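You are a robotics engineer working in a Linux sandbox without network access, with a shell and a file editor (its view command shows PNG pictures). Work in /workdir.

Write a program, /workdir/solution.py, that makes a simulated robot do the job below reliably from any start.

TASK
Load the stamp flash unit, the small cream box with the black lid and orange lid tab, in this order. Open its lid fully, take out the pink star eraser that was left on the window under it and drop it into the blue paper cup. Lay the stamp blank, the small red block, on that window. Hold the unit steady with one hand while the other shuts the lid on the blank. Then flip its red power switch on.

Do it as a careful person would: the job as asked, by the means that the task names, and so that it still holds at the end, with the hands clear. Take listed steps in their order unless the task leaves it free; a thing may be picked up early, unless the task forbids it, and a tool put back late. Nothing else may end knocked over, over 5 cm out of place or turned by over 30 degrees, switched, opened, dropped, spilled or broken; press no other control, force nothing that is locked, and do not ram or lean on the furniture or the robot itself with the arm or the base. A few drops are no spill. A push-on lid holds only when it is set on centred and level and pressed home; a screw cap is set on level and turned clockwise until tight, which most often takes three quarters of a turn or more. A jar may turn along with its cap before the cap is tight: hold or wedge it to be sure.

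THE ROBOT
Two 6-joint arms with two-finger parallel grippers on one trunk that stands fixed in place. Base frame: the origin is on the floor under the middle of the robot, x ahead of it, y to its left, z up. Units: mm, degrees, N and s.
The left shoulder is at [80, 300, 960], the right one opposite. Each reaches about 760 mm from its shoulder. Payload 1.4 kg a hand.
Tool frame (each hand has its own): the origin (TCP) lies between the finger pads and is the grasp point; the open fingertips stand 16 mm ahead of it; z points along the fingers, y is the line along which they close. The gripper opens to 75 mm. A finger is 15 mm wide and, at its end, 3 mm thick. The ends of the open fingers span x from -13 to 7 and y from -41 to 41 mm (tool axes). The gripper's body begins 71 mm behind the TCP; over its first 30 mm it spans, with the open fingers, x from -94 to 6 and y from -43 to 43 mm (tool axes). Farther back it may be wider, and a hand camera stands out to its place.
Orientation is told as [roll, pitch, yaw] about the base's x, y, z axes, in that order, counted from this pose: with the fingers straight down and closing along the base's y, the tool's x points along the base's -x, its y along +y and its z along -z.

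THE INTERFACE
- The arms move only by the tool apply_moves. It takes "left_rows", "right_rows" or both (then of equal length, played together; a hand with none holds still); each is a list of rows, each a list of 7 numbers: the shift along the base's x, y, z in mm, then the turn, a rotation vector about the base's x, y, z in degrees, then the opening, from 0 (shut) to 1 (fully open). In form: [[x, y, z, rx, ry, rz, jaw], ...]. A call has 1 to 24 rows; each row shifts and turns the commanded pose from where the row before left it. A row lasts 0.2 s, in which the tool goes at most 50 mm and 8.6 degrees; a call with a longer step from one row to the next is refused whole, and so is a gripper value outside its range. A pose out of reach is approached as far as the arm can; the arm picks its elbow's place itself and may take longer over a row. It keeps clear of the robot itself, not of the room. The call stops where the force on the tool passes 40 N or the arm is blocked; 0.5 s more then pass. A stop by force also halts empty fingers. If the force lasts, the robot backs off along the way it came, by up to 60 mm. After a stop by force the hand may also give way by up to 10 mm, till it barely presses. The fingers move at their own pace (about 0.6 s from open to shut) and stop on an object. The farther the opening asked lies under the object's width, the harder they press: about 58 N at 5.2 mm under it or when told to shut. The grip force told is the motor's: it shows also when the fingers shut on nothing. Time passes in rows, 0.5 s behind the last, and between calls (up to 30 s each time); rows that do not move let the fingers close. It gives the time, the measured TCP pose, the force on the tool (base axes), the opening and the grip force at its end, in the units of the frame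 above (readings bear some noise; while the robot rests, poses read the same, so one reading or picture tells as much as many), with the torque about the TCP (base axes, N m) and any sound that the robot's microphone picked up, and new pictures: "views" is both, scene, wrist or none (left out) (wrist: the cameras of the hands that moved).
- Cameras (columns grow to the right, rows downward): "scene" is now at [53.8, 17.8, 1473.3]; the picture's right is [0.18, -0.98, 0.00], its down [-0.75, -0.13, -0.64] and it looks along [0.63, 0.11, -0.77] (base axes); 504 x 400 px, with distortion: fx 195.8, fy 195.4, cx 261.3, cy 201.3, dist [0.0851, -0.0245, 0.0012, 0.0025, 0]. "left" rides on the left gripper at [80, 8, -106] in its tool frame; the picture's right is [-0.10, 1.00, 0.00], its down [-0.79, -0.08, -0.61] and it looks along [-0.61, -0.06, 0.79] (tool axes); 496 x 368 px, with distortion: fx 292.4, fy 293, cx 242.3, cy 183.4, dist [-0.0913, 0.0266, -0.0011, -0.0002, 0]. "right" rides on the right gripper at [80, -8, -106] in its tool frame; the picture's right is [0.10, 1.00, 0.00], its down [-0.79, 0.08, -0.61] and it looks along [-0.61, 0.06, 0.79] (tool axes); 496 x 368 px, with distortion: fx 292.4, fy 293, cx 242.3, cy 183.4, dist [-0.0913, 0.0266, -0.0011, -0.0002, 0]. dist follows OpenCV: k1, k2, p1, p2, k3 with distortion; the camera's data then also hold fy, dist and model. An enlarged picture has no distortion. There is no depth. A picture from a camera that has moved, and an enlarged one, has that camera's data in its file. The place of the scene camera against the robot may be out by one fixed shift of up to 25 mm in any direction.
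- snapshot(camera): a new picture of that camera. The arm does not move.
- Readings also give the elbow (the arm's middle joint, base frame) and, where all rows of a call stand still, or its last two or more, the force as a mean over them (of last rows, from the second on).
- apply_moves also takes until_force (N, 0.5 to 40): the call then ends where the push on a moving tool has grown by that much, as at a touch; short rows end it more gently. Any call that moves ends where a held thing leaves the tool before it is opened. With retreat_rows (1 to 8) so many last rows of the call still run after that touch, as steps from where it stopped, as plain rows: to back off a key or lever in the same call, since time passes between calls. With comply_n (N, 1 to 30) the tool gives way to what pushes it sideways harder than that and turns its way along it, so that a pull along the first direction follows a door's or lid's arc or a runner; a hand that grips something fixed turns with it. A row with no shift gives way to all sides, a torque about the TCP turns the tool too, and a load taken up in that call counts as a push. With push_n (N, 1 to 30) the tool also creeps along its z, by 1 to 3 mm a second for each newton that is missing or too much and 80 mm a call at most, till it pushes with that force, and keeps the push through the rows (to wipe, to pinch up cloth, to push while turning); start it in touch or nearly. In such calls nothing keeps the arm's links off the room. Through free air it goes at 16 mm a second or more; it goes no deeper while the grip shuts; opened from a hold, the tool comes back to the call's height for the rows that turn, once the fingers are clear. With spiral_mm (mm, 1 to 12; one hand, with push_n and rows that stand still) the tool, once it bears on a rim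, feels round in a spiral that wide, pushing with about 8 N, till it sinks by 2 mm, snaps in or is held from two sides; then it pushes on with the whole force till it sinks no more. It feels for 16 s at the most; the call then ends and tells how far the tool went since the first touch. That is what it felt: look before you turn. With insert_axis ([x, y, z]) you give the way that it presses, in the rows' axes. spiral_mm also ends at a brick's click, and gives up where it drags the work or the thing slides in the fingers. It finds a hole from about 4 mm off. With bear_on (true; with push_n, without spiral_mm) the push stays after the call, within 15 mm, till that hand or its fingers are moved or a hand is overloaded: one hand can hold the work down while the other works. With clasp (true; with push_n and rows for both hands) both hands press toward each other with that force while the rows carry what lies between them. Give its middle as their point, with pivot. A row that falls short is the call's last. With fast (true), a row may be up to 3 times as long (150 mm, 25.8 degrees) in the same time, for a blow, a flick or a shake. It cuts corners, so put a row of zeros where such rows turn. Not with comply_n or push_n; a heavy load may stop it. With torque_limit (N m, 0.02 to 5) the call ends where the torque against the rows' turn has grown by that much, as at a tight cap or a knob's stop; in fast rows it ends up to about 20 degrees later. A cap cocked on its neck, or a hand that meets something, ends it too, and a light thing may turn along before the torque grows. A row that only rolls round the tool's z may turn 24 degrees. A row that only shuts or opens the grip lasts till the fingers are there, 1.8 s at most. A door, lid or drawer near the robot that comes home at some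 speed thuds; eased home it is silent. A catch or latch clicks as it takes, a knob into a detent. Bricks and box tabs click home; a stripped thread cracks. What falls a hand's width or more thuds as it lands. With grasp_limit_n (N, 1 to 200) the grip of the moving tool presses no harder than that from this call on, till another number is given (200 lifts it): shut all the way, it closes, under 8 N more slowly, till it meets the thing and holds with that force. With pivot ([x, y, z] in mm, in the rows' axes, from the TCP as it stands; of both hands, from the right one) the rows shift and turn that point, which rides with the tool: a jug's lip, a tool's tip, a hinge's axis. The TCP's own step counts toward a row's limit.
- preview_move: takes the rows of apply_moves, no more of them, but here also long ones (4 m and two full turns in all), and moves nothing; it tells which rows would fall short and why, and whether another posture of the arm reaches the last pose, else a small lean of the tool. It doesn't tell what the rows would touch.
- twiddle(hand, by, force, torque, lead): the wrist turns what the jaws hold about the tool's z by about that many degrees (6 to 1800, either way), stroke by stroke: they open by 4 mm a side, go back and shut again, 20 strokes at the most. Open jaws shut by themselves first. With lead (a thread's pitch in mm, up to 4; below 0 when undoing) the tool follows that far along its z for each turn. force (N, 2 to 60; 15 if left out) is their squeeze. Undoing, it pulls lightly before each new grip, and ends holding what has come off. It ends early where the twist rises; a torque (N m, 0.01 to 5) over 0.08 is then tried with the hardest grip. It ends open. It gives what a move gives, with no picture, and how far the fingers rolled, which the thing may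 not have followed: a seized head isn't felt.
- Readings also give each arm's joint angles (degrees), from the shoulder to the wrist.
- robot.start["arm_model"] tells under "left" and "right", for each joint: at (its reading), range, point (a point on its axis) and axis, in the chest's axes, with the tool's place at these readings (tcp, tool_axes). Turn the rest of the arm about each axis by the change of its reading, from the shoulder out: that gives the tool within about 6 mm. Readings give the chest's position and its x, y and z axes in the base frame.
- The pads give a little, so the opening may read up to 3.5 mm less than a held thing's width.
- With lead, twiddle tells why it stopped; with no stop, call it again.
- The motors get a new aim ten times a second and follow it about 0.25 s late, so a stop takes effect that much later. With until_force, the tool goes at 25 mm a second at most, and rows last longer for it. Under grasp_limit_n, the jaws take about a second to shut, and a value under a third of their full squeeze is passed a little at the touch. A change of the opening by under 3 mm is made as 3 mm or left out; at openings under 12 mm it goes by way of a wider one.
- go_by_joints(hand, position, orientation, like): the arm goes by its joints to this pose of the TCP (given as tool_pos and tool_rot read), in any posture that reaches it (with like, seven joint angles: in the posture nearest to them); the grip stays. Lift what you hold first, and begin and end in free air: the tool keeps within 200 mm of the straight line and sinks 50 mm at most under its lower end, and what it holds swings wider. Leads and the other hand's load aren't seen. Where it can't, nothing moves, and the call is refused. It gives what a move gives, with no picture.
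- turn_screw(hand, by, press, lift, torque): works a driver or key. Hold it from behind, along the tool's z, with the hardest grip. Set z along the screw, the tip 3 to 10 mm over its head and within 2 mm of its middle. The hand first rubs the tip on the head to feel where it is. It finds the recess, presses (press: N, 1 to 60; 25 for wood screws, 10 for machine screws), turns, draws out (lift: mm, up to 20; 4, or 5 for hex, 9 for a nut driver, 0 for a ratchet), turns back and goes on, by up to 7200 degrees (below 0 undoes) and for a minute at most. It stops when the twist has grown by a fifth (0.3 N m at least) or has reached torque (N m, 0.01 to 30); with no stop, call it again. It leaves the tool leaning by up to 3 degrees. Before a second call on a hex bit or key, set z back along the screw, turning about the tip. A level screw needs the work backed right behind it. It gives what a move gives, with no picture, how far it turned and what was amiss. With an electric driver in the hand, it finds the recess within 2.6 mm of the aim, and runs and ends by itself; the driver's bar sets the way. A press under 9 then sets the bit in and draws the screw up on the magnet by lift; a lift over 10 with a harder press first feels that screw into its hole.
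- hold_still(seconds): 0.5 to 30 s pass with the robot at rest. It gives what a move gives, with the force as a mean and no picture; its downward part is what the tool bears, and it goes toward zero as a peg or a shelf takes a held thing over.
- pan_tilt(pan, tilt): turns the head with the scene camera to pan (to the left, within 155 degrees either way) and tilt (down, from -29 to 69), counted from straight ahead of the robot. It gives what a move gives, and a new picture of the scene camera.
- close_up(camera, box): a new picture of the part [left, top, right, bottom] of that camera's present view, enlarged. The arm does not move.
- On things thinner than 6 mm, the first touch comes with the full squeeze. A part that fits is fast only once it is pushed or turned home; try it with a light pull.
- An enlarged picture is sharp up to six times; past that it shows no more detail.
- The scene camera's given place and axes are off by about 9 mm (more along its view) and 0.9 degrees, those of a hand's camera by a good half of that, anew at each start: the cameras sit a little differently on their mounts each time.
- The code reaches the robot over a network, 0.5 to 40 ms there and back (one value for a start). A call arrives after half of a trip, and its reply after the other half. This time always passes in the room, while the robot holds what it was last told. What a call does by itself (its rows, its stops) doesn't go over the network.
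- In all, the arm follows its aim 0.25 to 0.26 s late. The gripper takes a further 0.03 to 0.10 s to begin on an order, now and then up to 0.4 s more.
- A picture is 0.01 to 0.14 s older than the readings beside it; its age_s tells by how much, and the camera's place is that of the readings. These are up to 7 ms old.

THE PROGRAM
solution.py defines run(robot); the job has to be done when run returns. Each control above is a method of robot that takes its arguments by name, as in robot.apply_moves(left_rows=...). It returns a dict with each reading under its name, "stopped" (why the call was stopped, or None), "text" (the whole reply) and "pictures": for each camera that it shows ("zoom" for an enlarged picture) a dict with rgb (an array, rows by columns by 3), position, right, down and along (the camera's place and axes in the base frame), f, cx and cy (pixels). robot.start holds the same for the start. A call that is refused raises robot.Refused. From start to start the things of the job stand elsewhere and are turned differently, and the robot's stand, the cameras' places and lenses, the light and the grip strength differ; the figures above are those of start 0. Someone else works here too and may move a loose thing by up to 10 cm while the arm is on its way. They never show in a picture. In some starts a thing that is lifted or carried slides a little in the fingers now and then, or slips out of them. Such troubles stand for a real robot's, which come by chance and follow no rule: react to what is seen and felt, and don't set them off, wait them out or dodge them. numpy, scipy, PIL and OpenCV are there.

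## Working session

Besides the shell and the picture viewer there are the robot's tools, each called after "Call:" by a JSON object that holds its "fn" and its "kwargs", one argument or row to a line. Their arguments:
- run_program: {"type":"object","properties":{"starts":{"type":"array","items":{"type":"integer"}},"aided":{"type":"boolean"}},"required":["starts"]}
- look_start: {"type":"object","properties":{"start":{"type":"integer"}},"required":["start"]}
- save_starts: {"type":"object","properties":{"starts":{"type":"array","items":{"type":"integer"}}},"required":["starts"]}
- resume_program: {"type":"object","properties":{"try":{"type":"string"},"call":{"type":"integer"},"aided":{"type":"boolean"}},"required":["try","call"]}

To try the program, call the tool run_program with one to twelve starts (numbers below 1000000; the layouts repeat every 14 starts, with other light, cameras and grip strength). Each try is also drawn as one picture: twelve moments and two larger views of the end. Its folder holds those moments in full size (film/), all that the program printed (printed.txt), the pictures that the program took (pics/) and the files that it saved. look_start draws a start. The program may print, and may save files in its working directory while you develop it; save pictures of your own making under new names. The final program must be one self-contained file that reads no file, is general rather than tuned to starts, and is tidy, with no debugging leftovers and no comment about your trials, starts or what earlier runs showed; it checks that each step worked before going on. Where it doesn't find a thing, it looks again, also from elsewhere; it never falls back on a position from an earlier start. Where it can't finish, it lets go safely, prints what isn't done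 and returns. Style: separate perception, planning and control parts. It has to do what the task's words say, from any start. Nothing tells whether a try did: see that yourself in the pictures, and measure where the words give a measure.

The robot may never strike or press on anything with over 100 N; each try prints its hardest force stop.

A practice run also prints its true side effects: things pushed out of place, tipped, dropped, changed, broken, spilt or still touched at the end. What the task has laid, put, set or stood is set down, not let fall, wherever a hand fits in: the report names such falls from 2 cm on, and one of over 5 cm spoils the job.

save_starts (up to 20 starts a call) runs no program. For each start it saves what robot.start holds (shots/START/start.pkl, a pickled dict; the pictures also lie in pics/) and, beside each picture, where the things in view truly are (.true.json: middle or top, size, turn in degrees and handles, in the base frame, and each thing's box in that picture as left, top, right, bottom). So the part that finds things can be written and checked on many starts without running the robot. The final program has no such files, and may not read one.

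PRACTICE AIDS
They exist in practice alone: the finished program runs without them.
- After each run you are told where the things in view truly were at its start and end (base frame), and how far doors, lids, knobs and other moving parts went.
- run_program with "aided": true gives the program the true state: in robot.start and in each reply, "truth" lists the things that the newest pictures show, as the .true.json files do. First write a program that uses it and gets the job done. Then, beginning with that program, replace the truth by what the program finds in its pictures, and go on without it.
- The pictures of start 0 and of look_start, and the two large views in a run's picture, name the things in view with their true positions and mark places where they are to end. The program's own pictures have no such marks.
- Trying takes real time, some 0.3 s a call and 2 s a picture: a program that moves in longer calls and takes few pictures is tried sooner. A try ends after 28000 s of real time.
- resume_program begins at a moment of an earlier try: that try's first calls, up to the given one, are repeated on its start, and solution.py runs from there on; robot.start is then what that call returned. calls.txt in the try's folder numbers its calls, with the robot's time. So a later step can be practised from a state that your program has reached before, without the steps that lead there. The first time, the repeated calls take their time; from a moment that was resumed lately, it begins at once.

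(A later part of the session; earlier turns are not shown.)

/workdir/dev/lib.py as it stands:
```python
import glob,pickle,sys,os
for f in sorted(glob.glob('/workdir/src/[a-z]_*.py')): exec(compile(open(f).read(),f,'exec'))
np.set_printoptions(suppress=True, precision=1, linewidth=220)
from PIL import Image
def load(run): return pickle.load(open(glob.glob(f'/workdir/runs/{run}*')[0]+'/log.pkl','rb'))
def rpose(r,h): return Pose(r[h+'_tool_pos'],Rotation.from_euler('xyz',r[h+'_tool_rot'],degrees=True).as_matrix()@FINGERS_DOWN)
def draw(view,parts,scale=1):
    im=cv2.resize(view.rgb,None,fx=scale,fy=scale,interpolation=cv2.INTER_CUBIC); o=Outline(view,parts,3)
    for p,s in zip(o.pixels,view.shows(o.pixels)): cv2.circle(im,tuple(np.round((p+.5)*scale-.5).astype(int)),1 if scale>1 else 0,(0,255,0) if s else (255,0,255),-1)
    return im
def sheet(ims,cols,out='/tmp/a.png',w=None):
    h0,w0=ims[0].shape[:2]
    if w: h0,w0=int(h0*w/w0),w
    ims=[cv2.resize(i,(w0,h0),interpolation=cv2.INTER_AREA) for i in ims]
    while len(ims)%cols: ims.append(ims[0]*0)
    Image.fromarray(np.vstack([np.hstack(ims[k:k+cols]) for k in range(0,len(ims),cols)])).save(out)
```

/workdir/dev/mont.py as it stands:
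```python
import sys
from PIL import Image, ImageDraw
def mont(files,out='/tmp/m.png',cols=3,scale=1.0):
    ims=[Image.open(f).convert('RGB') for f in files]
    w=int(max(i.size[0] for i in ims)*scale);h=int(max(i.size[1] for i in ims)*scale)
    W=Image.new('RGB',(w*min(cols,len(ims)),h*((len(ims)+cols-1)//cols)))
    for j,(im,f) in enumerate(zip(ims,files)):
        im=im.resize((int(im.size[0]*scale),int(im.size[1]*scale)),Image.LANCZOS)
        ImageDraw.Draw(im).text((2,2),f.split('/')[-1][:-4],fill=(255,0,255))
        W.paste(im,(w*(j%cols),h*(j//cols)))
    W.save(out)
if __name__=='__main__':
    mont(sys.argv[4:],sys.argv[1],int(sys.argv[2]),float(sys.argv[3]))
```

Call:
{"fn": "run_program", "kwargs": {
  "starts": [0],
  "aided": true
}}

```text
start 0: the program ran to its end; ended at 315 s after 218 calls; force stops 0; side effects: sweet cup was pushed out of place; picture: runs/008_start0/film.png
truly, at the start (base frame, mm): flash unit lid middle [683.0, 113.0, 991.0], turned to -0.0 degrees (shut 0.0, open 100.0); treat cup middle [503.0, -138.0, 915.0], turned -123.0 degrees; stamp blank middle [491.0, 156.0, 891.0], turned -154.0 degrees; stamp flash unit middle [670.0, 100.0, 931.0], turned -45.0 degrees; stamp flash unit power switch middle [547.0, 76.0, 916.0], turned to -0.0 degrees (shut 0.0, open 48.0); bunting flag middle [525.0, -270.0, 880.0], its own corners [[460.0, -215.0, 880.0], [460.0, -325.0, 880.0], [590.0, -325.0, 880.0], [590.0, -215.0, 880.0]], 100% lying open; sign pouch middle [524.0, 544.0, 882.0], turned -93.0 degrees; heat bench ribbon spool drawer middle [631.0, -198.0, 759.0], slid to 0.0 (shut 0.0, open 315.0); mini notebook drawer middle [631.0, 468.0, 759.0], slid to 0.0 (shut 0.0, open 315.0); presser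 foot middle [710.0, -176.0, 995.0], slid to 30.0 (shut 0.0, open 30.0); tacker handwheel middle [700.0, -473.0, 1085.0], turned to 0.0 degrees (shut 0.0, open 360.0); thread reel middle [700.0, -340.0, 1154.0], turned -90.0 degrees; stamp flash unit flash button middle [674.0, 5.0, 964.0], slid to -0.0 (shut 0.0, open 3.0); laminator middle [760.0, 540.0, 960.0], turned -90.0 degrees
truly, at the end (base frame, mm): flash unit lid middle [683.0, 113.0, 992.0], turned to 0.2 degrees (shut 0.0, open 100.0); star eraser middle [467.0, -167.0, 891.0], turned -121.0 degrees; treat cup middle [464.0, -173.0, 915.0], turned -129.0 degrees; stamp flash unit middle [670.0, 100.0, 931.0], turned -45.0 degrees; stamp flash unit power switch middle [548.0, 76.0, 928.0], turned to 47.9 degrees (shut 0.0, open 48.0); bunting flag middle [525.0, -270.0, 880.0], its own corners [[460.0, -215.0, 880.0], [460.0, -325.0, 880.0], [590.0, -325.0, 880.0], [590.0, -215.0, 880.0]], 100% lying open; bar tack machine power switch middle [637.0, -420.0, 984.0], turned to -0.0 degrees (shut 0.0, open 48.0); sign pouch middle [524.0, 544.0, 882.0], turned -93.0 degrees; sign pouch middle [520.0, 550.0, 881.0], turned -91.0 degrees; bar tack machine sew button middle [632.0, -340.0, 934.0], slid to -0.0 (shut 0.0, open 3.0); tacker handwheel middle [700.0, -473.0, 1085.0], turned to 0.0 degrees (shut 0.0, open 360.0); thread reel middle [700.0, -340.0, 1154.0], turned -90.0 degrees; tacker needle bar middle [700.0, -205.0, 1026.0], slid to -0.0 (shut 0.0, open 40.0); raffle drum crank middle [160.0, -764.0, 1027.0], turned to 0.0 degrees (shut 0.0, open 360.0); mini notebook drawer middle [631.0, 468.0, 759.0], slid to 0.0 (shut 0.0, open 315.0); presser foot middle [710.0, -176.0, 995.0], slid to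 30.0 (shut 0.0, open 30.0)
truly, parts that move: flash unit lid turns from 0 (shut) to 100 (open) degrees: -0 at the start, -0 to 100 on the way, 0.2 at the end; stamp flash unit power switch turns from 0 (shut) to 48 (open) degrees: -0 at the start, -0 to 48 on the way, 47.9 at the end; heat bench ribbon spool drawer slides from 0 (shut) to 315 (open) mm: 0 at the start, 0 to 0 on the way, 0 at the end; mini notebook drawer slides from 0 (shut) to 315 (open) mm: 0 at the start, 0 to 0 on the way, 0 at the end; presser foot slides from 0 (shut) to 30 (open) mm: 30 at the start, 30 to 30 on the way, 30 at the end; tacker handwheel turns from 0 (shut) to 360 (open) degrees: 0 at the start, 0 to 0 on the way, 0 at the end; stamp flash unit flash button slides from 0 (shut) to 3 (open) mm: -0 at the start, -0 to -0 on the way, -0 at the end; laminator power switch turns from 0 (shut) to 48 (open) degrees: -0 at the start, -0 to -0 on the way, -0 at the end
Done: the eraser is in the cup, the blank lies under the shut lid, and the unit is on.
```

View /workdir/runs/008_start0/film.png

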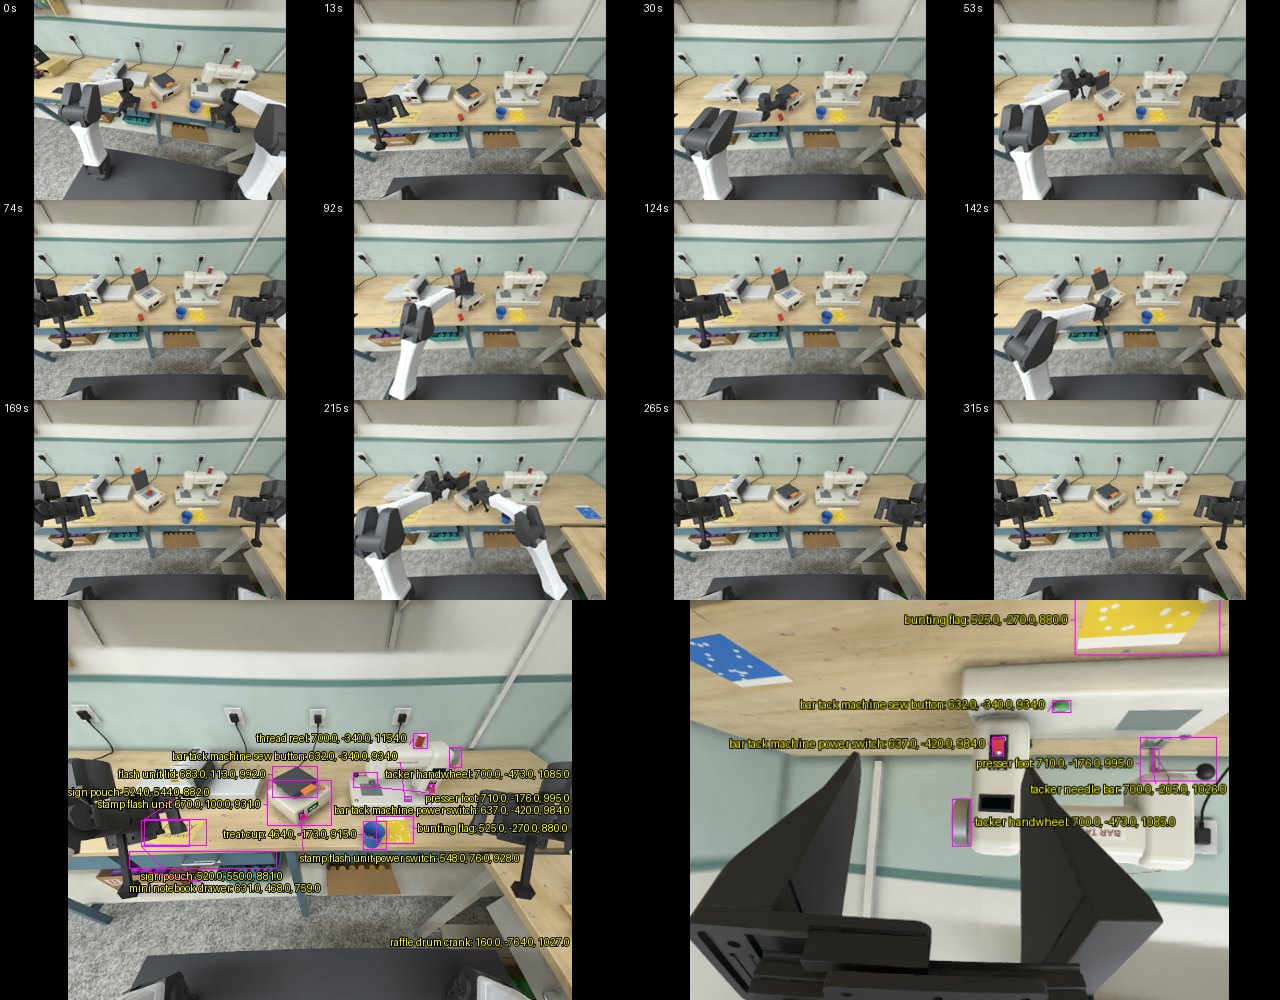

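```bash
cd /workdir; cut -c1-190 runs/008_start0/notes.txt
```

```text
[0] == survey 0 t 0.00
[4]   gap left 75.00 75.00 0.00
[5]   mount left [-3.9  3.8  3.4  0.2  0.1 -0.2] 0.98
[9]   gap right 75.00 75.00 0.00
[10]   mount right [-1.5  4.5  0.8 -0.4 -0.1  0.1] 0.97
[13]   unit (array([674.8, 119. , 879.4]), np.float64(-44.0)) [ 0.   0.   6.2 -0.5 -0.6  0. ] share 0.95 bod174/174 but30/30 dis50/50 lev13/14 lid130/142 pla37/38 tab40/52 win40/42
[15]   thing cup True [ 512.4 -121.4  879.4] u [  50.3 -285.8    0. ] 2 0
[17]   thing blank True [495.1 171.7 879.4] u [-165.8  -87.     0. ] 27 0
[17] == open_lid 0 t 13.20
[18]   fit_unit True [674.7 119.1 879.4] -43.99 lid 0.03 -24.00 share 0.93 bod104/104 but18/18 dis28/28 lev10/10 lid70/86 pla22/22 tab27/32 win24/25
[20]   fix left OK [-162.8  -66.3  180.5] d [-14.8  10.1   3.9] [-4.7 -0.3  2.6] x [-0.1  0.   0.   0. ] share 0.82 bod96/101 but7/7 dis35/36 lev11/12 lid55/85 pla22/32 tab22/30 win44/51
[20] == fork_lid 0 t 18.80
[22]   fix left OK [-119.8  -23.3  117.1] d [-0.   1.2 -1.5] [0.5 0.3 0.2] x [-0.1  0.   0.   0. ] share 0.69 bod40/55 lid51/64 tab0/14 win26/36
[24]   settle left [-92.  -25.  112.8] err [ 0.1 -0.4  0.7] [-0.1 -0.2 -0.2] n 2
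[26]   settle left [-63.  -25.  112.8] err [0.1 0.  1.7] [-0.2 -0.5 -0. ] n 2
[28]   gap left 30.00 29.60 0.00
[28] == swing_lid 0 t 32.60
[29]   push left F [0. 0. 0.] lag [  0.5   0.3 -14.8] rot [-0.3  1.1 -0. ] ft [-0.3  0.4 -2.6] ang -1.0 gap 29.60
[30]   push left F [0. 0. 0.] lag [ -0.5  -0.  -25.6] rot [-1.2  2.9 -0. ] ft [-1.1  0.5 -3.6] ang 0.2 gap 30.00
[31]   push left F [-0.   0.   0.7] lag [ -1.4  -1.9 -26. ] rot [-1.4  3.  -0.3] ft [-2.1 -1.6 -3.8] ang 4.3 gap 30.00
[32]   push left F [-0.   0.1  1.6] lag [ -2.   -2.2 -24.8] rot [-1.7  3.4 -0.5] ft [-2.8 -0.6 -4. ] ang 9.0 gap 29.80
[33]   push left F [0.  0.3 2.2] lag [  0.2  -0.9 -16. ] rot [-1.   2.1 -0.3] ft [-0.5 -0.3 -4.4] ang 18.8 gap 29.80
[34]   push left F [-0.   0.5  1.3] lag [  1.5  -4.1 -17.5] rot [-1.1  2.3 -0.7] ft [-0.2 -1.2 -2.1] ang 27.5 gap 29.80
[35]   push left F [-0.   0.4  0.8] lag [  0.9  -5.1 -14.2] rot [-1.1  1.9 -0.8] ft [-2.4 -2.6 -2. ] ang 37.9 gap 29.60
[36]   push left F [0. 0. 0.] lag [  0.4  -6.5 -10.6] rot [-0.9  1.6 -1. ] ft [-6.  -5.1 -1.6] ang 49.5 gap 29.60
[37]   push left F [0. 0. 0.] lag [ 1.4 -8.3 -9.9] rot [-0.9  1.5 -1.5] ft [-4.6 -3.7 -2.1] ang 56.2 gap 29.60
[38]   push left F [0. 0. 0.] lag [ 1.8 -8.4 -7.4] rot [-0.8  1.1 -1.5] ft [-4.  -4.3 -0.4] ang 64.1 gap 29.60
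[39]   push left F [0. 0. 0.] lag [ 2.3 -8.1 -5.9] rot [-0.9  0.8 -1.4] ft [-3.  -5.  -1.3] ang 71.7 gap 29.60
[40]   push left F [0. 0. 0.] lag [ 2.9 -6.9 -4. ] rot [-0.6  0.6 -1.4] ft [ 0.7 -2.1 -0.1] ang 79.8 gap 29.60
[41]   push left F [0. 0. 0.] lag [ 2.8 -7.  -3.4] rot [-0.3  0.5 -1.1] ft [-3.7 -3.4 -1. ] ang 87.0 gap 29.60
[42]   push left F [0. 0. 0.] lag [ 2.  -5.4 -2.3] rot [-0.4  0.3 -0.9] ft [-2.8 -3.3  0.4] ang 95.1 gap 29.60
[43]   push left F [-0.   0.2 -0. ] lag [ 1.2 -3.  -1. ] rot [-0.   0.1 -0.6] ft [-4.8 -5.1 -1. ] ang 102.6 gap 29.60
[44]   push left F [-0.   2.1 -0.5] lag [ 0.9 -2.2 -1.1] rot [ 0.1  0.1 -0.8] ft [-2.6 -5.2 -0.2] ang 103.0 gap 29.80
[44] == unfork_lid 0 t 59.80
[47]   gap left 46.00 45.80 0.10
[49]   settle left [-63.  103.9 217.8] err [-0.2  0.7 -2.3] [0.  0.4 0.1] n 2
[53]   gap left 75.00 74.70 0.00
[54]   fit_unit True [674.6 119.1 879.4] -43.92 lid 99.51 -24.00 share 0.98 bod124/124 but18/18 dis28/28 lev10/10 lid82/86 pla22/22 tab30/32 win72/72
[54] == bin_eraser 0 t 73.40
[54] == open_lid 0 t 73.40
[55]   fit_unit True [674.6 119.1 879.4] -43.92 lid 99.50 -24.00 share 0.99 bod124/124 but18/18 dis28/28 lev10/10 lid83/86 pla22/22 tab30/32 win72/72
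[57]   thing cup True [ 512.4 -121.4  879.4] u [  50.  -285.8    0. ] -1 0
[59]   thing eraser False [504.  176.  879.4]
[60]   thing eraser False [368.  584.  879.4]
[61]   thing eraser False [368.  516.  879.4]
[62]   thing eraser True [677.2 121.2 959.4] u [ 0.4  3.3 80. ] 37 0
[62]   grasp left tilt 60.00 w 34.00 rel 60
[62] == take 0 t 73.40
[62]   grasp left tilt 60.00 w 34.00 rel 60
[64]   fix left OK [-148.1  -78.3  183.9] d [ 1.7 -0.2  1. ] [-0.5 -0.3  0.2] x [0.3 0.  0.  0. ] share 0.93 bod133/140 but21/23 dis31/36 lev11/12 lid61/65 pla22/32 tab0/0 win90/90
[64]   grasp left tilt 60.00 w 34.00 rel 60
[67]   settle left [-18.7  -6.6 155.6] err [ 1.1  0.5 -1.8] [-0.  -0.2 -0.1] n 2
[68]   fix left OK [-17.6  -6.8 150.8] d [ 0.  -0.7 -3.1] [ 0.7  0.1 -0.1] x [-0.4  0.6 -0.2  0.7] share 0.88 bod44/57 but20/23 era44/51 lid79/81 tab0/0 win51/58
[69]   settle left [ -9.5  -2.  123.6] err [-0.2  0.5 -2.1] [ 0.3  0.3 -0.2] n 1
[70]   fix left OK [ -9.8  -1.  121.3] d [-0.1  0.4 -0.3] [-0.1 -0.2 -0.1] x [0.2 0.4 0.1 0.8] share 0.88 bod26/45 but22/23 era52/56 lid66/69 tab0/0 win72/78
[71]   settle left [-1.7  2.3 98.6] err [0.9 0.1 0.1] [ 0.1 -0.2 -0.9] n 1
[77]   settle left [-1.7  2.3 95.6] err [-0.3  0.1 -0.7] [ 0.2  0.  -0. ] n 6
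[79]   gap left 0.00 31.20 26.60
[80] == drop_in_cup 0 t 101.70
[84]   settle left [  44.7 -285.9   96.5] err [-0.3 -1.3  0.7] [ 0.3  0.5 -0.1] n 3
[85]   hold [ 0.3  1.  -1.5 -0.2] share 0.94 era122/130
[85]   fix left FAIL [  44.5 -287.2   97.2] d [0. 0. 0.] [0. 0. 0.] x [ 0.  -0.1 -0.   0. ] share 0.23 cup13/57
[86]   thing cup False [ 468.  -168.   879.4]
[86]   thing cup False [ 480.  -260.   879.4]
[86]   thing cup False [ 492.  -352.   879.4]
[86]   thing cup False [ 500.  -444.   879.4]
[86]   thing cup False [ 512.  -536.   879.4]
[88]   thing cup True [ 473.8 -157.   879.4] u [  46.9 -338.2    0. ] -4 0
[91]   settle left [  43.1 -338.9   96.3] err [-0.5  0.   0.5] [-0.1 -0.1 -0. ] n 2
[92]   hold [-0.6 -0.1  0.7 -1.2] share 0.73 era97/132
[92]   fix left OK [  43.2 -333.5   92.5] d [ 0.5  5.4 -4.2] [0.3 0.2 0.6] x [ 0.  -0.8 -0.2 -0.1] share 1.00 cup58/58
[94]   gap left 57.00 57.00 0.10
[98]   gap left 75.00 75.00 0.20
[98] == eraser_is_in_cup 0 t 125.50
[100]   thing cup True [ 474.4 -157.2  879.4] u [  47.5 -338.     0. ] -3 0
[101]   pink True
[101] == lay_blank 0 t 125.50
[101] == open_lid 0 t 125.50
[102]   fit_unit True [674.6 119.1 879.4] -43.92 lid 99.49 -24.00 share 0.99 bod124/124 but18/18 dis28/28 lev10/10 lid83/86 pla22/22 tab30/32 win72/72
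[104]   thing blank True [495.1 171.7 879.4] u [-165.7  -86.7    0. ] 27 0
[104] == take 0 t 125.50
[104]   grasp left tilt 45.00 w 30.60 rel 55
[106]   fix left OK [-147.1  -80.2  190. ] d [ 0.8 -3.7  5.8] [-0.7 -0.3 -0. ] x [0.4 0.  0.  0. ] share 0.93 bod124/131 but21/23 dis29/36 lev11/12 lid66/68 pla19/28 tab0/0 win90/90
[106]   grasp left tilt 45.00 w 30.60 rel 55
[107]   settle left [-172.  -104.5   80.9] err [ 0.3 -1.4  3.1] [ 0.6  0.1 -0.8] n 0
[108]   fix left OK [-171.2 -106.6   83.8] d [ 0.5 -0.8 -0.2] [-0.   0.3 -0.2] x [-0.  -0.6  0.6  0.1] share 0.74 bla36/36 bla8/8 bod44/116 but23/23 dis36/36 lev10/12 lid38/38 pla27/28 tab0/
[110]   settle left [-170.3  -97.    48.9] err [-0.6  0.7  2.1] [ 0.2 -0.7  0. ] n 2
[111]   fix left OK [-170.   -98.    51.4] d [ 0.8 -1.6  0.4] [-0.1  0.1 -0.3] x [-0.1  0.8  0.1 -0.2] share 0.63 bla36/36 bla7/9 bod50/133 but8/16 dis32/36 lev7/12 lid26/26 pla21/21 tab0/0 
[115]   settle left [-167.5  -89.9   23.9] err [ 0.2  0.1 -0.9] [ 0.2  0.  -0.1] n 4
[118]   settle left [-167.5  -89.9   20.9] err [-0.4  0.  -0.8] [0.1 0.  0. ] n 3
[120]   gap left 0.00 31.40 28.50
[121] == set_down 0 t 150.80
[123]   hold [ 0.9 -0.4 -1.4  1.2] share 0.98 bla24/25 bla17/17
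[123]   fix left OK [-15.7  -2.6 128.7] d [-1.1  1.4 -3.1] [ 0.4 -0.1  0.4] x [0.2 0.  0.  0. ] share 0.86 bod36/63 but18/23 lid59/60 tab0/0 win90/90
[125]   settle left [ -4.1   3.3 108.7] err [ 0.3  0.  -1.1] [0.2 0.2 0.1] n 2
[128]   gap left 57.40 57.40 0.00
[132]   gap left 75.00 75.00 0.10
[134]   thing blank True [683.4 121.3 959.4] u [ 4.9  7.7 80. ] 164 0
[134] == shut_lid 0 t 169.40
[135]   fit_unit True [674.6 119.1 879.4] -43.93 lid 99.52 -24.00 share 0.98 bod124/124 but18/18 dis28/28 lev10/10 lid82/86 pla22/22 tab30/32 win66/67
[137]   fix left OK [-147.   -73.5  177.8] d [-0.7  1.1  1.8] [-0.3 -0.1  0.3] x [0.3 0.  0.  0. ] share 0.90 bod117/135 but19/20 dis31/36 lev11/12 lid56/57 pla22/32 tab0/0 win79/79
[137] == fork_lid 0 t 174.30
[139]   fix left OK [-115.8  104.   221.1] d [ 2.2 -1.4 -1.7] [-0.   0.2 -0.5] x [-0.1  0.   0.   0. ] share 0.96 lid62/62 tab2/5
[141]   settle left [-92.  103.4 217.9] err [-0.2  0.2 -0.3] [ 0.  -0.3 -0.4] n 2
[142]   settle left [-63.  103.4 217.9] err [0.1 0.6 0.2] [-0.1 -0.5 -0.3] n 1
[144]   gap left 30.00 31.40 0.00
[146]   fix right OK [ -33.3 -151.8  166.2] d [  0.   11.7 -12. ] [-2.1  1.7  1.8] x [-0.1  0.   0.   0. ] share 0.92 bod88/112 but23/23 dis23/23 lev2/2 lid112/118 pla19/19 tab24/24 win74/74
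[148]   fix right OK [-51.3 -92.5 133.7] d [-2.7  1.6 -1.3] [-0.1  0.5  0.2] x [0.3 0.  0.  0. ] share 0.93 bod68/80 but6/6 lid87/94 pla10/10 tab14/14 win75/75
[150]   gap right 0.00 0.20 0.10
[153]   settle right [-46.9 -83.5  98.6] err [-1.3 -0.2  0.7] [ 0.2 -0.1  0.1] n 3
[154]    ! {'stopped': 'stopped in row 13 (right hand): the arm was blocked (hand on something outside); the commanded pose is now the measured one', 'stopped in row 13 (right hand)': 'the a
[154]   push right F [  0.   0. -12.] lag [ 2.7 14.4  3.6] rot [ 4.5 -0.8  0.3] ft [-0.6  0.1 -0.1] ang -7.1 gap 0.20
[154] == swing_lid 0 t 206.30
[155]   push left F [0. 0. 0.] lag [ 1.4  4.7 -7.3] rot [-0.7  0.1  0.1] ft [3.7 5.  0.9] ang 95.8 gap 31.40
[156]   push left F [0. 0. 0.] lag [ 0.4  8.  -6.9] rot [-0.5  0.2  0.6] ft [3.8 5.9 0.1] ang 90.2 gap 31.40
[157]   push left F [0. 0. 0.] lag [ 0.1  7.6 -5.1] rot [-0.6 -0.   0.4] ft [3.3 4.  0. ] ang 82.6 gap 31.40
[158]   push left F [0. 0. 0.] lag [-1.1  9.4 -4.2] rot [-0.4  0.1  1.1] ft [3.2 3.6 0.8] ang 76.3 gap 31.40
[159]   push left F [0. 0. 0.] lag [-2.2  9.9 -2.7] rot [-0.5  0.   1.2] ft [ 0.9  2.7 -0.7] ang 69.4 gap 31.40
[160]   push left F [0. 0. 0.] lag [-3.3 11.3 -0.8] rot [-0.2 -0.1  1.3] ft [1.  2.7 1.6] ang 63.2 gap 31.40
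[161]   push left F [0. 0. 0.] lag [-4.1 12.1  1.5] rot [-0.1 -0.2  1.8] ft [-0.1  3.1  0.3] ang 56.8 gap 31.40
[162]   push left F [0. 0. 0.] lag [-4.9 14.1  4.6] rot [-0.1 -0.3  2.1] ft [-1.3  2.4  1.2] ang 51.4 gap 31.40
[163]   push left F [0. 0. 0.] lag [-5.6 14.   6.8] rot [ 0.2 -0.5  2.1] ft [-2.8  1.6  1.2] ang 44.8 gap 31.40
[164]   push left F [0. 0. 0.] lag [-6.2 13.4  9.1] rot [ 0.3 -0.7  2.1] ft [-4.5  1.6  1.5] ang 38.2 gap 31.40
[165]   push left F [0. 0. 0.] lag [-3.2  5.   0.6] rot [-0.7  0.6  1. ] ft [-3.8 -1.3  0.1] ang 24.3 gap 31.40
[166]   push left F [0. 0. 0.] lag [-1.6  2.3 -2.5] rot [-0.9  1.1  0.4] ft [-0.5  0.1  0.8] ang 14.9 gap 31.40
[167]   push left F [0. 0. 0.] lag [-1.2  1.9 -2.8] rot [-1.   1.1  0.8] ft [-0.1  0.4  1.6] ang 7.6 gap 31.40
[168]    ! {'heard': 'thud'}
[168]   push left F [0. 0. 0.] lag [-0.1  1.7  2.7] rot [-0.4  0.5  0.4] ft [-0.3 -0.1  1.4] ang 3.4 gap 31.40
[169]   push left F [-0.  -0.  -0.6] lag [1.8 0.1 2.6] rot [-0.8  0.4  0.1] ft [ 0.3 -0.6  1.7] ang -1.7 gap 31.40
[170]   push left F [ 0.   0.1 -2.5] lag [ 1.2 -0.3  1.6] rot [-0.3 -0.1  0. ] ft [ 1.  -0.7  3.7] ang -2.2 gap 31.50
[171]   push left F [ 0.   0.2 -4.5] lag [0.9 0.  0.7] rot [-0.1 -0.3  0. ] ft [-0.2 -0.1  4.6] ang -2.6 gap 31.50
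[172]   push left F [-0.   0.3 -6.4] lag [ 1.1 -0.   0.2] rot [ 0.2 -0.6 -0. ] ft [ 1.1 -0.6  5.6] ang -2.9 gap 31.70
[173]   push left F [ 0.   0.4 -8.4] lag [1.5 0.1 0.5] rot [ 0.5 -1.  -0.2] ft [-0.8 -0.6  7. ] ang -2.7 gap 29.30
[173] == unfork_lid 0 t 239.10
[176]   gap left 34.00 33.60 0.20
[178]   settle left [-63.  -25.  113.2] err [0.2 0.3 0.7] [-0.   0.2 -0.1] n 2
[183]   gap left 75.00 75.00 0.00
[186]   gap right 75.00 74.90 0.00
[187]   fit_unit True [674.7 119.1 879.4] -43.99 lid 0.30 -24.00 share 0.94 bod104/104 but18/18 dis28/28 lev10/10 lid72/86 pla22/22 tab25/32 win25/25
[187] == switch_on 0 t 264.10
[188]   fit_unit True [674.7 119.1 879.4] -44.00 lid 0.29 -24.00 share 0.94 bod104/104 but18/18 dis28/28 lev10/10 lid73/86 pla22/22 tab25/32 win25/25
[190]   thing cup True [ 474.3 -157.2  879.4] u [  47.8 -338.     0. ] -3 0
[192]   fix right OK [ -30.6 -167.2  171.3] d [2.2 0.1 1.5] [-0.1 -0.3 -0.3] x [-0.3  0.   0.   0. ] share 0.91 bod102/112 but23/23 dis36/36 lev5/8 lid102/106 pla26/27 tab29/38 win41/50
[194]   fix right OK [ -65.  -149.1   47.9] d [ 1.8  0.1 -1. ] [-0.1  0.  -0. ] x [0. 0. 0. 0.] share 0.79 bod72/83 but3/10 dis15/19 lev4/12 lid32/43 pla32/32 tab4/6
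[197]   settle right [ -70.  -113.1   37.3] err [-0.3  0.6 -0.7] [-0.1  0.4 -0.3] n 3
[199]   gap right 0.00 14.10 11.10
[200]   push right F [0. 0. 0.] lag [ -0.    1.1 -15. ] rot [-0.7 -0.1  0. ] ft [-0.8 -6.8 -6.4] ang -22.7 gap 14.10
[201]   push right F [0.  0.  1.5] lag [ -0.    1.1 -13.8] rot [-1.  -0.1  0. ] ft [-0.1 -3.3 -7.3] ang -22.4 gap 14.10
[202]   push right F [0. 0. 3.] lag [  0.2   1.1 -13.4] rot [-1.  -0.1 -0. ] ft [-0.9 -2.2 -8.1] ang -22.3 gap 14.10
[203]   push right F [0.  0.  4.5] lag [  0.5   1.2 -12.4] rot [-1.  -0.2 -0. ] ft [-1.  -3.  -9.4] ang -22.1 gap 13.90
[204]   push right F [0. 0. 6.] lag [  0.4   1.5 -11.9] rot [-1.  -0.2  0.1] ft [  0.3  -0.6 -10. ] ang -22.0 gap 13.90
[205]   push right F [0.  0.  7.5] lag [  0.7   1.6 -11. ] rot [-1.  -0.3 -0. ] ft [ 1.1  4.6 -9.9] ang -21.7 gap 13.90
[206]   push right F [0. 0. 9.] lag [  0.7   1.3 -10.5] rot [-0.9 -0.3 -0. ] ft [ -0.4   1.  -12.8] ang -21.6 gap 13.90
[207]   push right F [ 0.   0.  10.5] lag [ 1.   1.6 -9.7] rot [-0.9 -0.3  0. ] ft [  0.5   2.  -13.2] ang -21.4 gap 13.90
[208]    ! {'stopped': 'stopped in row 5 (right hand): the arm was blocked; the commanded pose is now the measured one', 'stopped in row 5 (right hand)': 'the arm was blocked; the commanded 
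[208]   push right F [ 0.  0. 12.] lag [  1.    0.4 -13.3] rot [-1.4 -0.2  0. ] ft [-0.8  0.4  0.2] ang -22.2 gap 14.10
[209]    ! {'stopped': 'stopped in row 14 (right hand): the arm was blocked; the commanded pose is now the measured one', 'stopped in row 14 (right hand)': 'the arm was blocked; the commande
[209]   push right F [ 0.   0.  13.5] lag [ 2.  -0.4 -9.9] rot [-1.6 -0.3 -0.1] ft [-0.4 -0.5 -3. ] ang -21.3 gap 14.10
[210]    ! {'stopped': 'stopped in row 15 (right hand): the arm was blocked; the commanded pose is now the measured one', 'heard': 'click', 'stopped in row 15 (right hand)': 'the arm was blo
[210]   push right F [ 0.  0. 15.] lag [ 2.2  2.1 12.2] rot [ 0.4 -0.6  0.1] ft [-0.3  0.9 -2.1] ang -15.4 gap 13.90
[213]   gap right 36.00 35.70 0.10
[217]   gap right 75.00 74.90 0.10
[218]   fit_unit True [674.7 119.  879.4] -43.91 lid 0.29 24.00 share 0.92 bod104/107 but18/18 dis28/28 lev9/10 lid72/86 pla23/23 tab25/32 win24/25
[218] PRINT Done: the eraser is in the cup, the blank lies under the shut lid, and the unit is on.
```

```bash
cd /workdir/dev; cat > /tmp/m.py <<'EOF'
import sys; sys.path.insert(0,'/workdir/dev')
from lib import *
log=load('008'); 
for i in range(78,94):
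    n,k,r=log[i]; T={t['name']:t for t in r.get('truth',[])}
    print(i,n,len(k.get('left_rows',[])),r.get('left_tool_pos'),r.get('left_ft_force'),[ (a,T[a]['centre'],T[a].get('foot_top_z')) for a in ('treat cup','star eraser') if a in T])
print(np.cumsum(np.array(log[81][1]['left_rows'])[:,:3],0)[::2])
for i in (154,208,209,210): print(log[i][2]['text'][:420]); print(np.array(log[i][1]['right_rows']).sum(0),len(log[i][1]['right_rows']))
print([ (i,np.array(log[i][2]['right_tool_pos'])) for i in (153,154,155,173)])
print(np.cumsum(np.array(log[154][1]['right_rows'])[:,:6],0))
EOF
python3 /tmp/m.py; cd ../runs/008_start0; python3 ../../dev/mont.py /tmp/a.png 3 1 d070_fix.png d085_fix.png d092_fix.png d123_fix.png d148_fix.png d194_fix.png
```

```text
78 apply_moves 1 [676.6, 101.7, 971.2] [-4.4, 1.2, 0.0] [('treat cup', [503.0, -138.0, 915.0], [880.0, 950.0]), ('star eraser', [670.0, 108.0, 967.0], [960.0, 975.0])]
79 apply_moves 1 [676.6, 101.7, 971.4] [1.2, 0.0, 0.4] [('treat cup', [503.0, -138.0, 915.0], [880.0, 950.0]), ('star eraser', [670.0, 108.0, 967.0], [960.0, 975.0])]
80 apply_moves 6 [664.6, 104.8, 973.8] [2.2, -0.7, -1.6] [('treat cup', [503.0, -138.0, 915.0], [880.0, 950.0]), ('star eraser', [658.0, 111.0, 969.0], [961.0, 977.0])]
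81 apply_moves 17 [506.3, -134.7, 960.6] [3.5, -3.5, 0.7] [('treat cup', [464.0, -173.0, 915.0], [880.0, 950.0]), ('star eraser', [500.0, -129.0, 954.0], [946.0, 962.0])]
82 apply_moves 3 [507.3, -134.0, 962.4] [2.2, -1.7, -2.0] [('treat cup', [464.0, -173.0, 915.0], [880.0, 950.0]), ('star eraser', [500.0, -129.0, 956.0], [947.0, 964.0])]
83 apply_moves 3 [509.1, -136.5, 968.8] [0.7, -0.4, -0.8] [('treat cup', [464.0, -173.0, 915.0], [880.0, 950.0]), ('star eraser', [501.0, -132.0, 962.0], [953.0, 970.0])]
84 apply_moves 3 [510.1, -136.9, 973.4] [1.0, -1.0, -1.1] [('treat cup', [464.0, -173.0, 915.0], [880.0, 950.0]), ('star eraser', [501.0, -133.0, 966.0], [958.0, 975.0])]
85 snapshot 0 None None [('treat cup', [464.0, -173.0, 915.0], [880.0, 950.0]), ('star eraser', [501.0, -133.0, 966.0], [958.0, 975.0])]
86 snapshot 0 None None [('treat cup', [464.0, -173.0, 915.0], [880.0, 950.0]), ('star eraser', [501.0, -133.0, 967.0], [958.0, 975.0])]
87 snapshot 0 None None [('treat cup', [464.0, -173.0, 915.0], [880.0, 950.0]), ('star eraser', [501.0, -133.0, 967.0], [958.0, 975.0])]
88 close_up 0 None None [('treat cup', [464.0, -173.0, 915.0], [880.0, 950.0]), ('star eraser', [501.0, -133.0, 967.0], [958.0, 975.0])]
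89 apply_moves 6 [474.8, -172.7, 976.8] [1.1, -0.3, -1.1] [('treat cup', [464.0, -173.0, 915.0], [880.0, 950.0]), ('star eraser', [468.0, -167.0, 970.0], [961.0, 978.0])]
90 apply_moves 3 [475.2, -173.7, 978.4] [4.3, -3.9, 0.7] [('treat cup', [464.0, -173.0, 915.0], [880.0, 950.0]), ('star eraser', [469.0, -168.0, 971.0], [962.0, 980.0])]
91 apply_moves 3 [473.0, -172.4, 972.9] [2.9, -1.1, -0.2] [('treat cup', [464.0, -173.0, 915.0], [880.0, 950.0]), ('star eraser', [466.0, -167.0, 965.0], [957.0, 974.0])]
92 snapshot 0 None None [('treat cup', [464.0, -173.0, 915.0], [880.0, 950.0]), ('star eraser', [466.0, -167.0, 965.0], [957.0, 974.0])]
93 apply_moves 1 [473.1, -172.4, 972.8] [0.1, 0.0, -1.5] [('treat cup', [464.0, -173.0, 915.0], [880.0, 950.0]), ('star eraser', [467.0, -167.0, 891.0], [884.0, 898.0])]
[[  -3.5   -9.8   -0.7]
 [ -19.1  -48.2   -3.8]
 [ -37.6  -85.4   -6.8]
 [ -58.7 -121.1   -9.9]
 [ -82.5 -155.2  -13. ]
 [-108.7 -187.4  -16.1]
 [-137.2 -217.5  -19.3]
 [-160.  -238.6  -21.6]
 [-160.  -238.6  -21.6]]
time: 206.3
left_tool_pos: [713.4, 213.2, 1093.2]
left_tool_rot: [-98.8, -82.7, 68.4]
left_ft_force: [0.6, 0.7, 0.4]
left_mean force: [-3.61, 0.08, -0.36]
left_wrist_torque: [-0.01, -0.03, 0.01]
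left_finger_gap: 31.4
left_grasp_force: 0.1
left_joint angles: [-0.2, 39.4, 0.0, 71.6, -22.3, 59.5, 7.9]
left_elbow: [248.4, 300.9, 1164.1]
right_tool_pos: [587.1, 87.5, 992.2]
right_tool_rot: [-3.2, -67.2, 53.4]
right_ft_for
[ -28.   -21.1 -107.    -8.9   12.7   -0.7    0. ] 13
time: 294.7
left_tool_pos: [362.5, 384.1, 1079.8]
left_tool_rot: [6.1, -43.0, 12.0]
left_ft_force: [-1.1, -0.5, 0.0]
left_mean force: [0.57, -0.09, -0.15]
left_wrist_torque: [0.02, 0.0, 0.01]
left_finger_gap: 75.0
left_grasp_force: 0.1
left_joint angles: [-12.4, -17.5, 0.0, 104.4, 50.0, 95.9, -0.3]
left_elbow: [1.9, 286.9, 1211.9]
right_tool_pos: [537.8, 78.9, 932.3]
right_tool_rot: [0.4, -51.6, 44.1]
right_ft_force:
[ 1.4  1.3 12.8  1.1 -1.4  0.   0. ] 5
time: 298.5
left_tool_pos: [362.6, 383.9, 1079.8]
left_tool_rot: [6.1, -43.0, 12.0]
left_ft_force: [-0.8, 0.0, -0.1]
left_mean force: [-0.06, 0.03, -0.2]
left_wrist_torque: [0.01, -0.01, 0.01]
left_finger_gap: 75.0
left_grasp_force: 0.0
left_joint angles: [-12.3, -17.5, 0.0, 104.4, 50.0, 95.9, -0.2]
left_elbow: [1.9, 286.9, 1211.9]
right_tool_pos: [538.0, 77.6, 935.7]
right_tool_rot: [0.3, -51.4, 44.1]
right_ft_force
[ 18.   15.6 124.8  11.  -13.4   0.5   0. ] 14
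time: 302.5
left_tool_pos: [362.6, 383.7, 1079.8]
left_tool_rot: [6.1, -43.0, 12.0]
left_ft_force: [0.4, 0.3, 1.2]
left_mean force: [-0.03, 0.23, -0.03]
left_wrist_torque: [0.02, 0.0, -0.03]
left_finger_gap: 75.0
left_grasp_force: 0.1
left_joint angles: [-12.3, -17.5, 0.0, 104.4, 50.0, 95.9, -0.2]
left_elbow: [1.9, 286.9, 1211.9]
right_tool_pos: [539.5, 79.0, 958.0]
right_tool_rot: [-0.1, -53.4, 44.6]
right_ft_force:
[ 18.6  17.7 134.3  12.2 -14.9   0.6   0. ] 15
[(153, array([574.6,  80.3, 993.7])), (154, array([587.1,  87.5, 992.2])), (155, array([586.2,  87. , 990.2])), (173, array([585.9,  86.7, 988.5]))]
[[  -0.9   -0.8   -5.5   -0.4    0.6   -0. ]
 [  -3.    -2.3  -16.5   -1.3    1.9   -0.1]
 [  -5.2   -4.1  -27.4   -2.2    3.1   -0.2]
 [  -7.6   -5.9  -38.3   -3.     4.4   -0.3]
 [ -10.2   -7.9  -49.1   -3.9    5.7   -0.3]
 [ -13.   -10.   -59.8   -4.8    7.    -0.4]
 [ -16.   -12.2  -70.4   -5.7    8.2   -0.5]
 [ -19.2  -14.6  -81.    -6.6    9.5   -0.5]
 [ -22.6  -17.1  -91.5   -7.5   10.8   -0.6]
 [ -26.1  -19.7 -101.8   -8.4   12.1   -0.7]
 [ -28.   -21.1 -107.    -8.9   12.7   -0.7]
 [ -28.   -21.1 -107.    -8.9   12.7   -0.7]
 [ -28.   -21.1 -107.    -8.9   12.7   -0.7]]
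```

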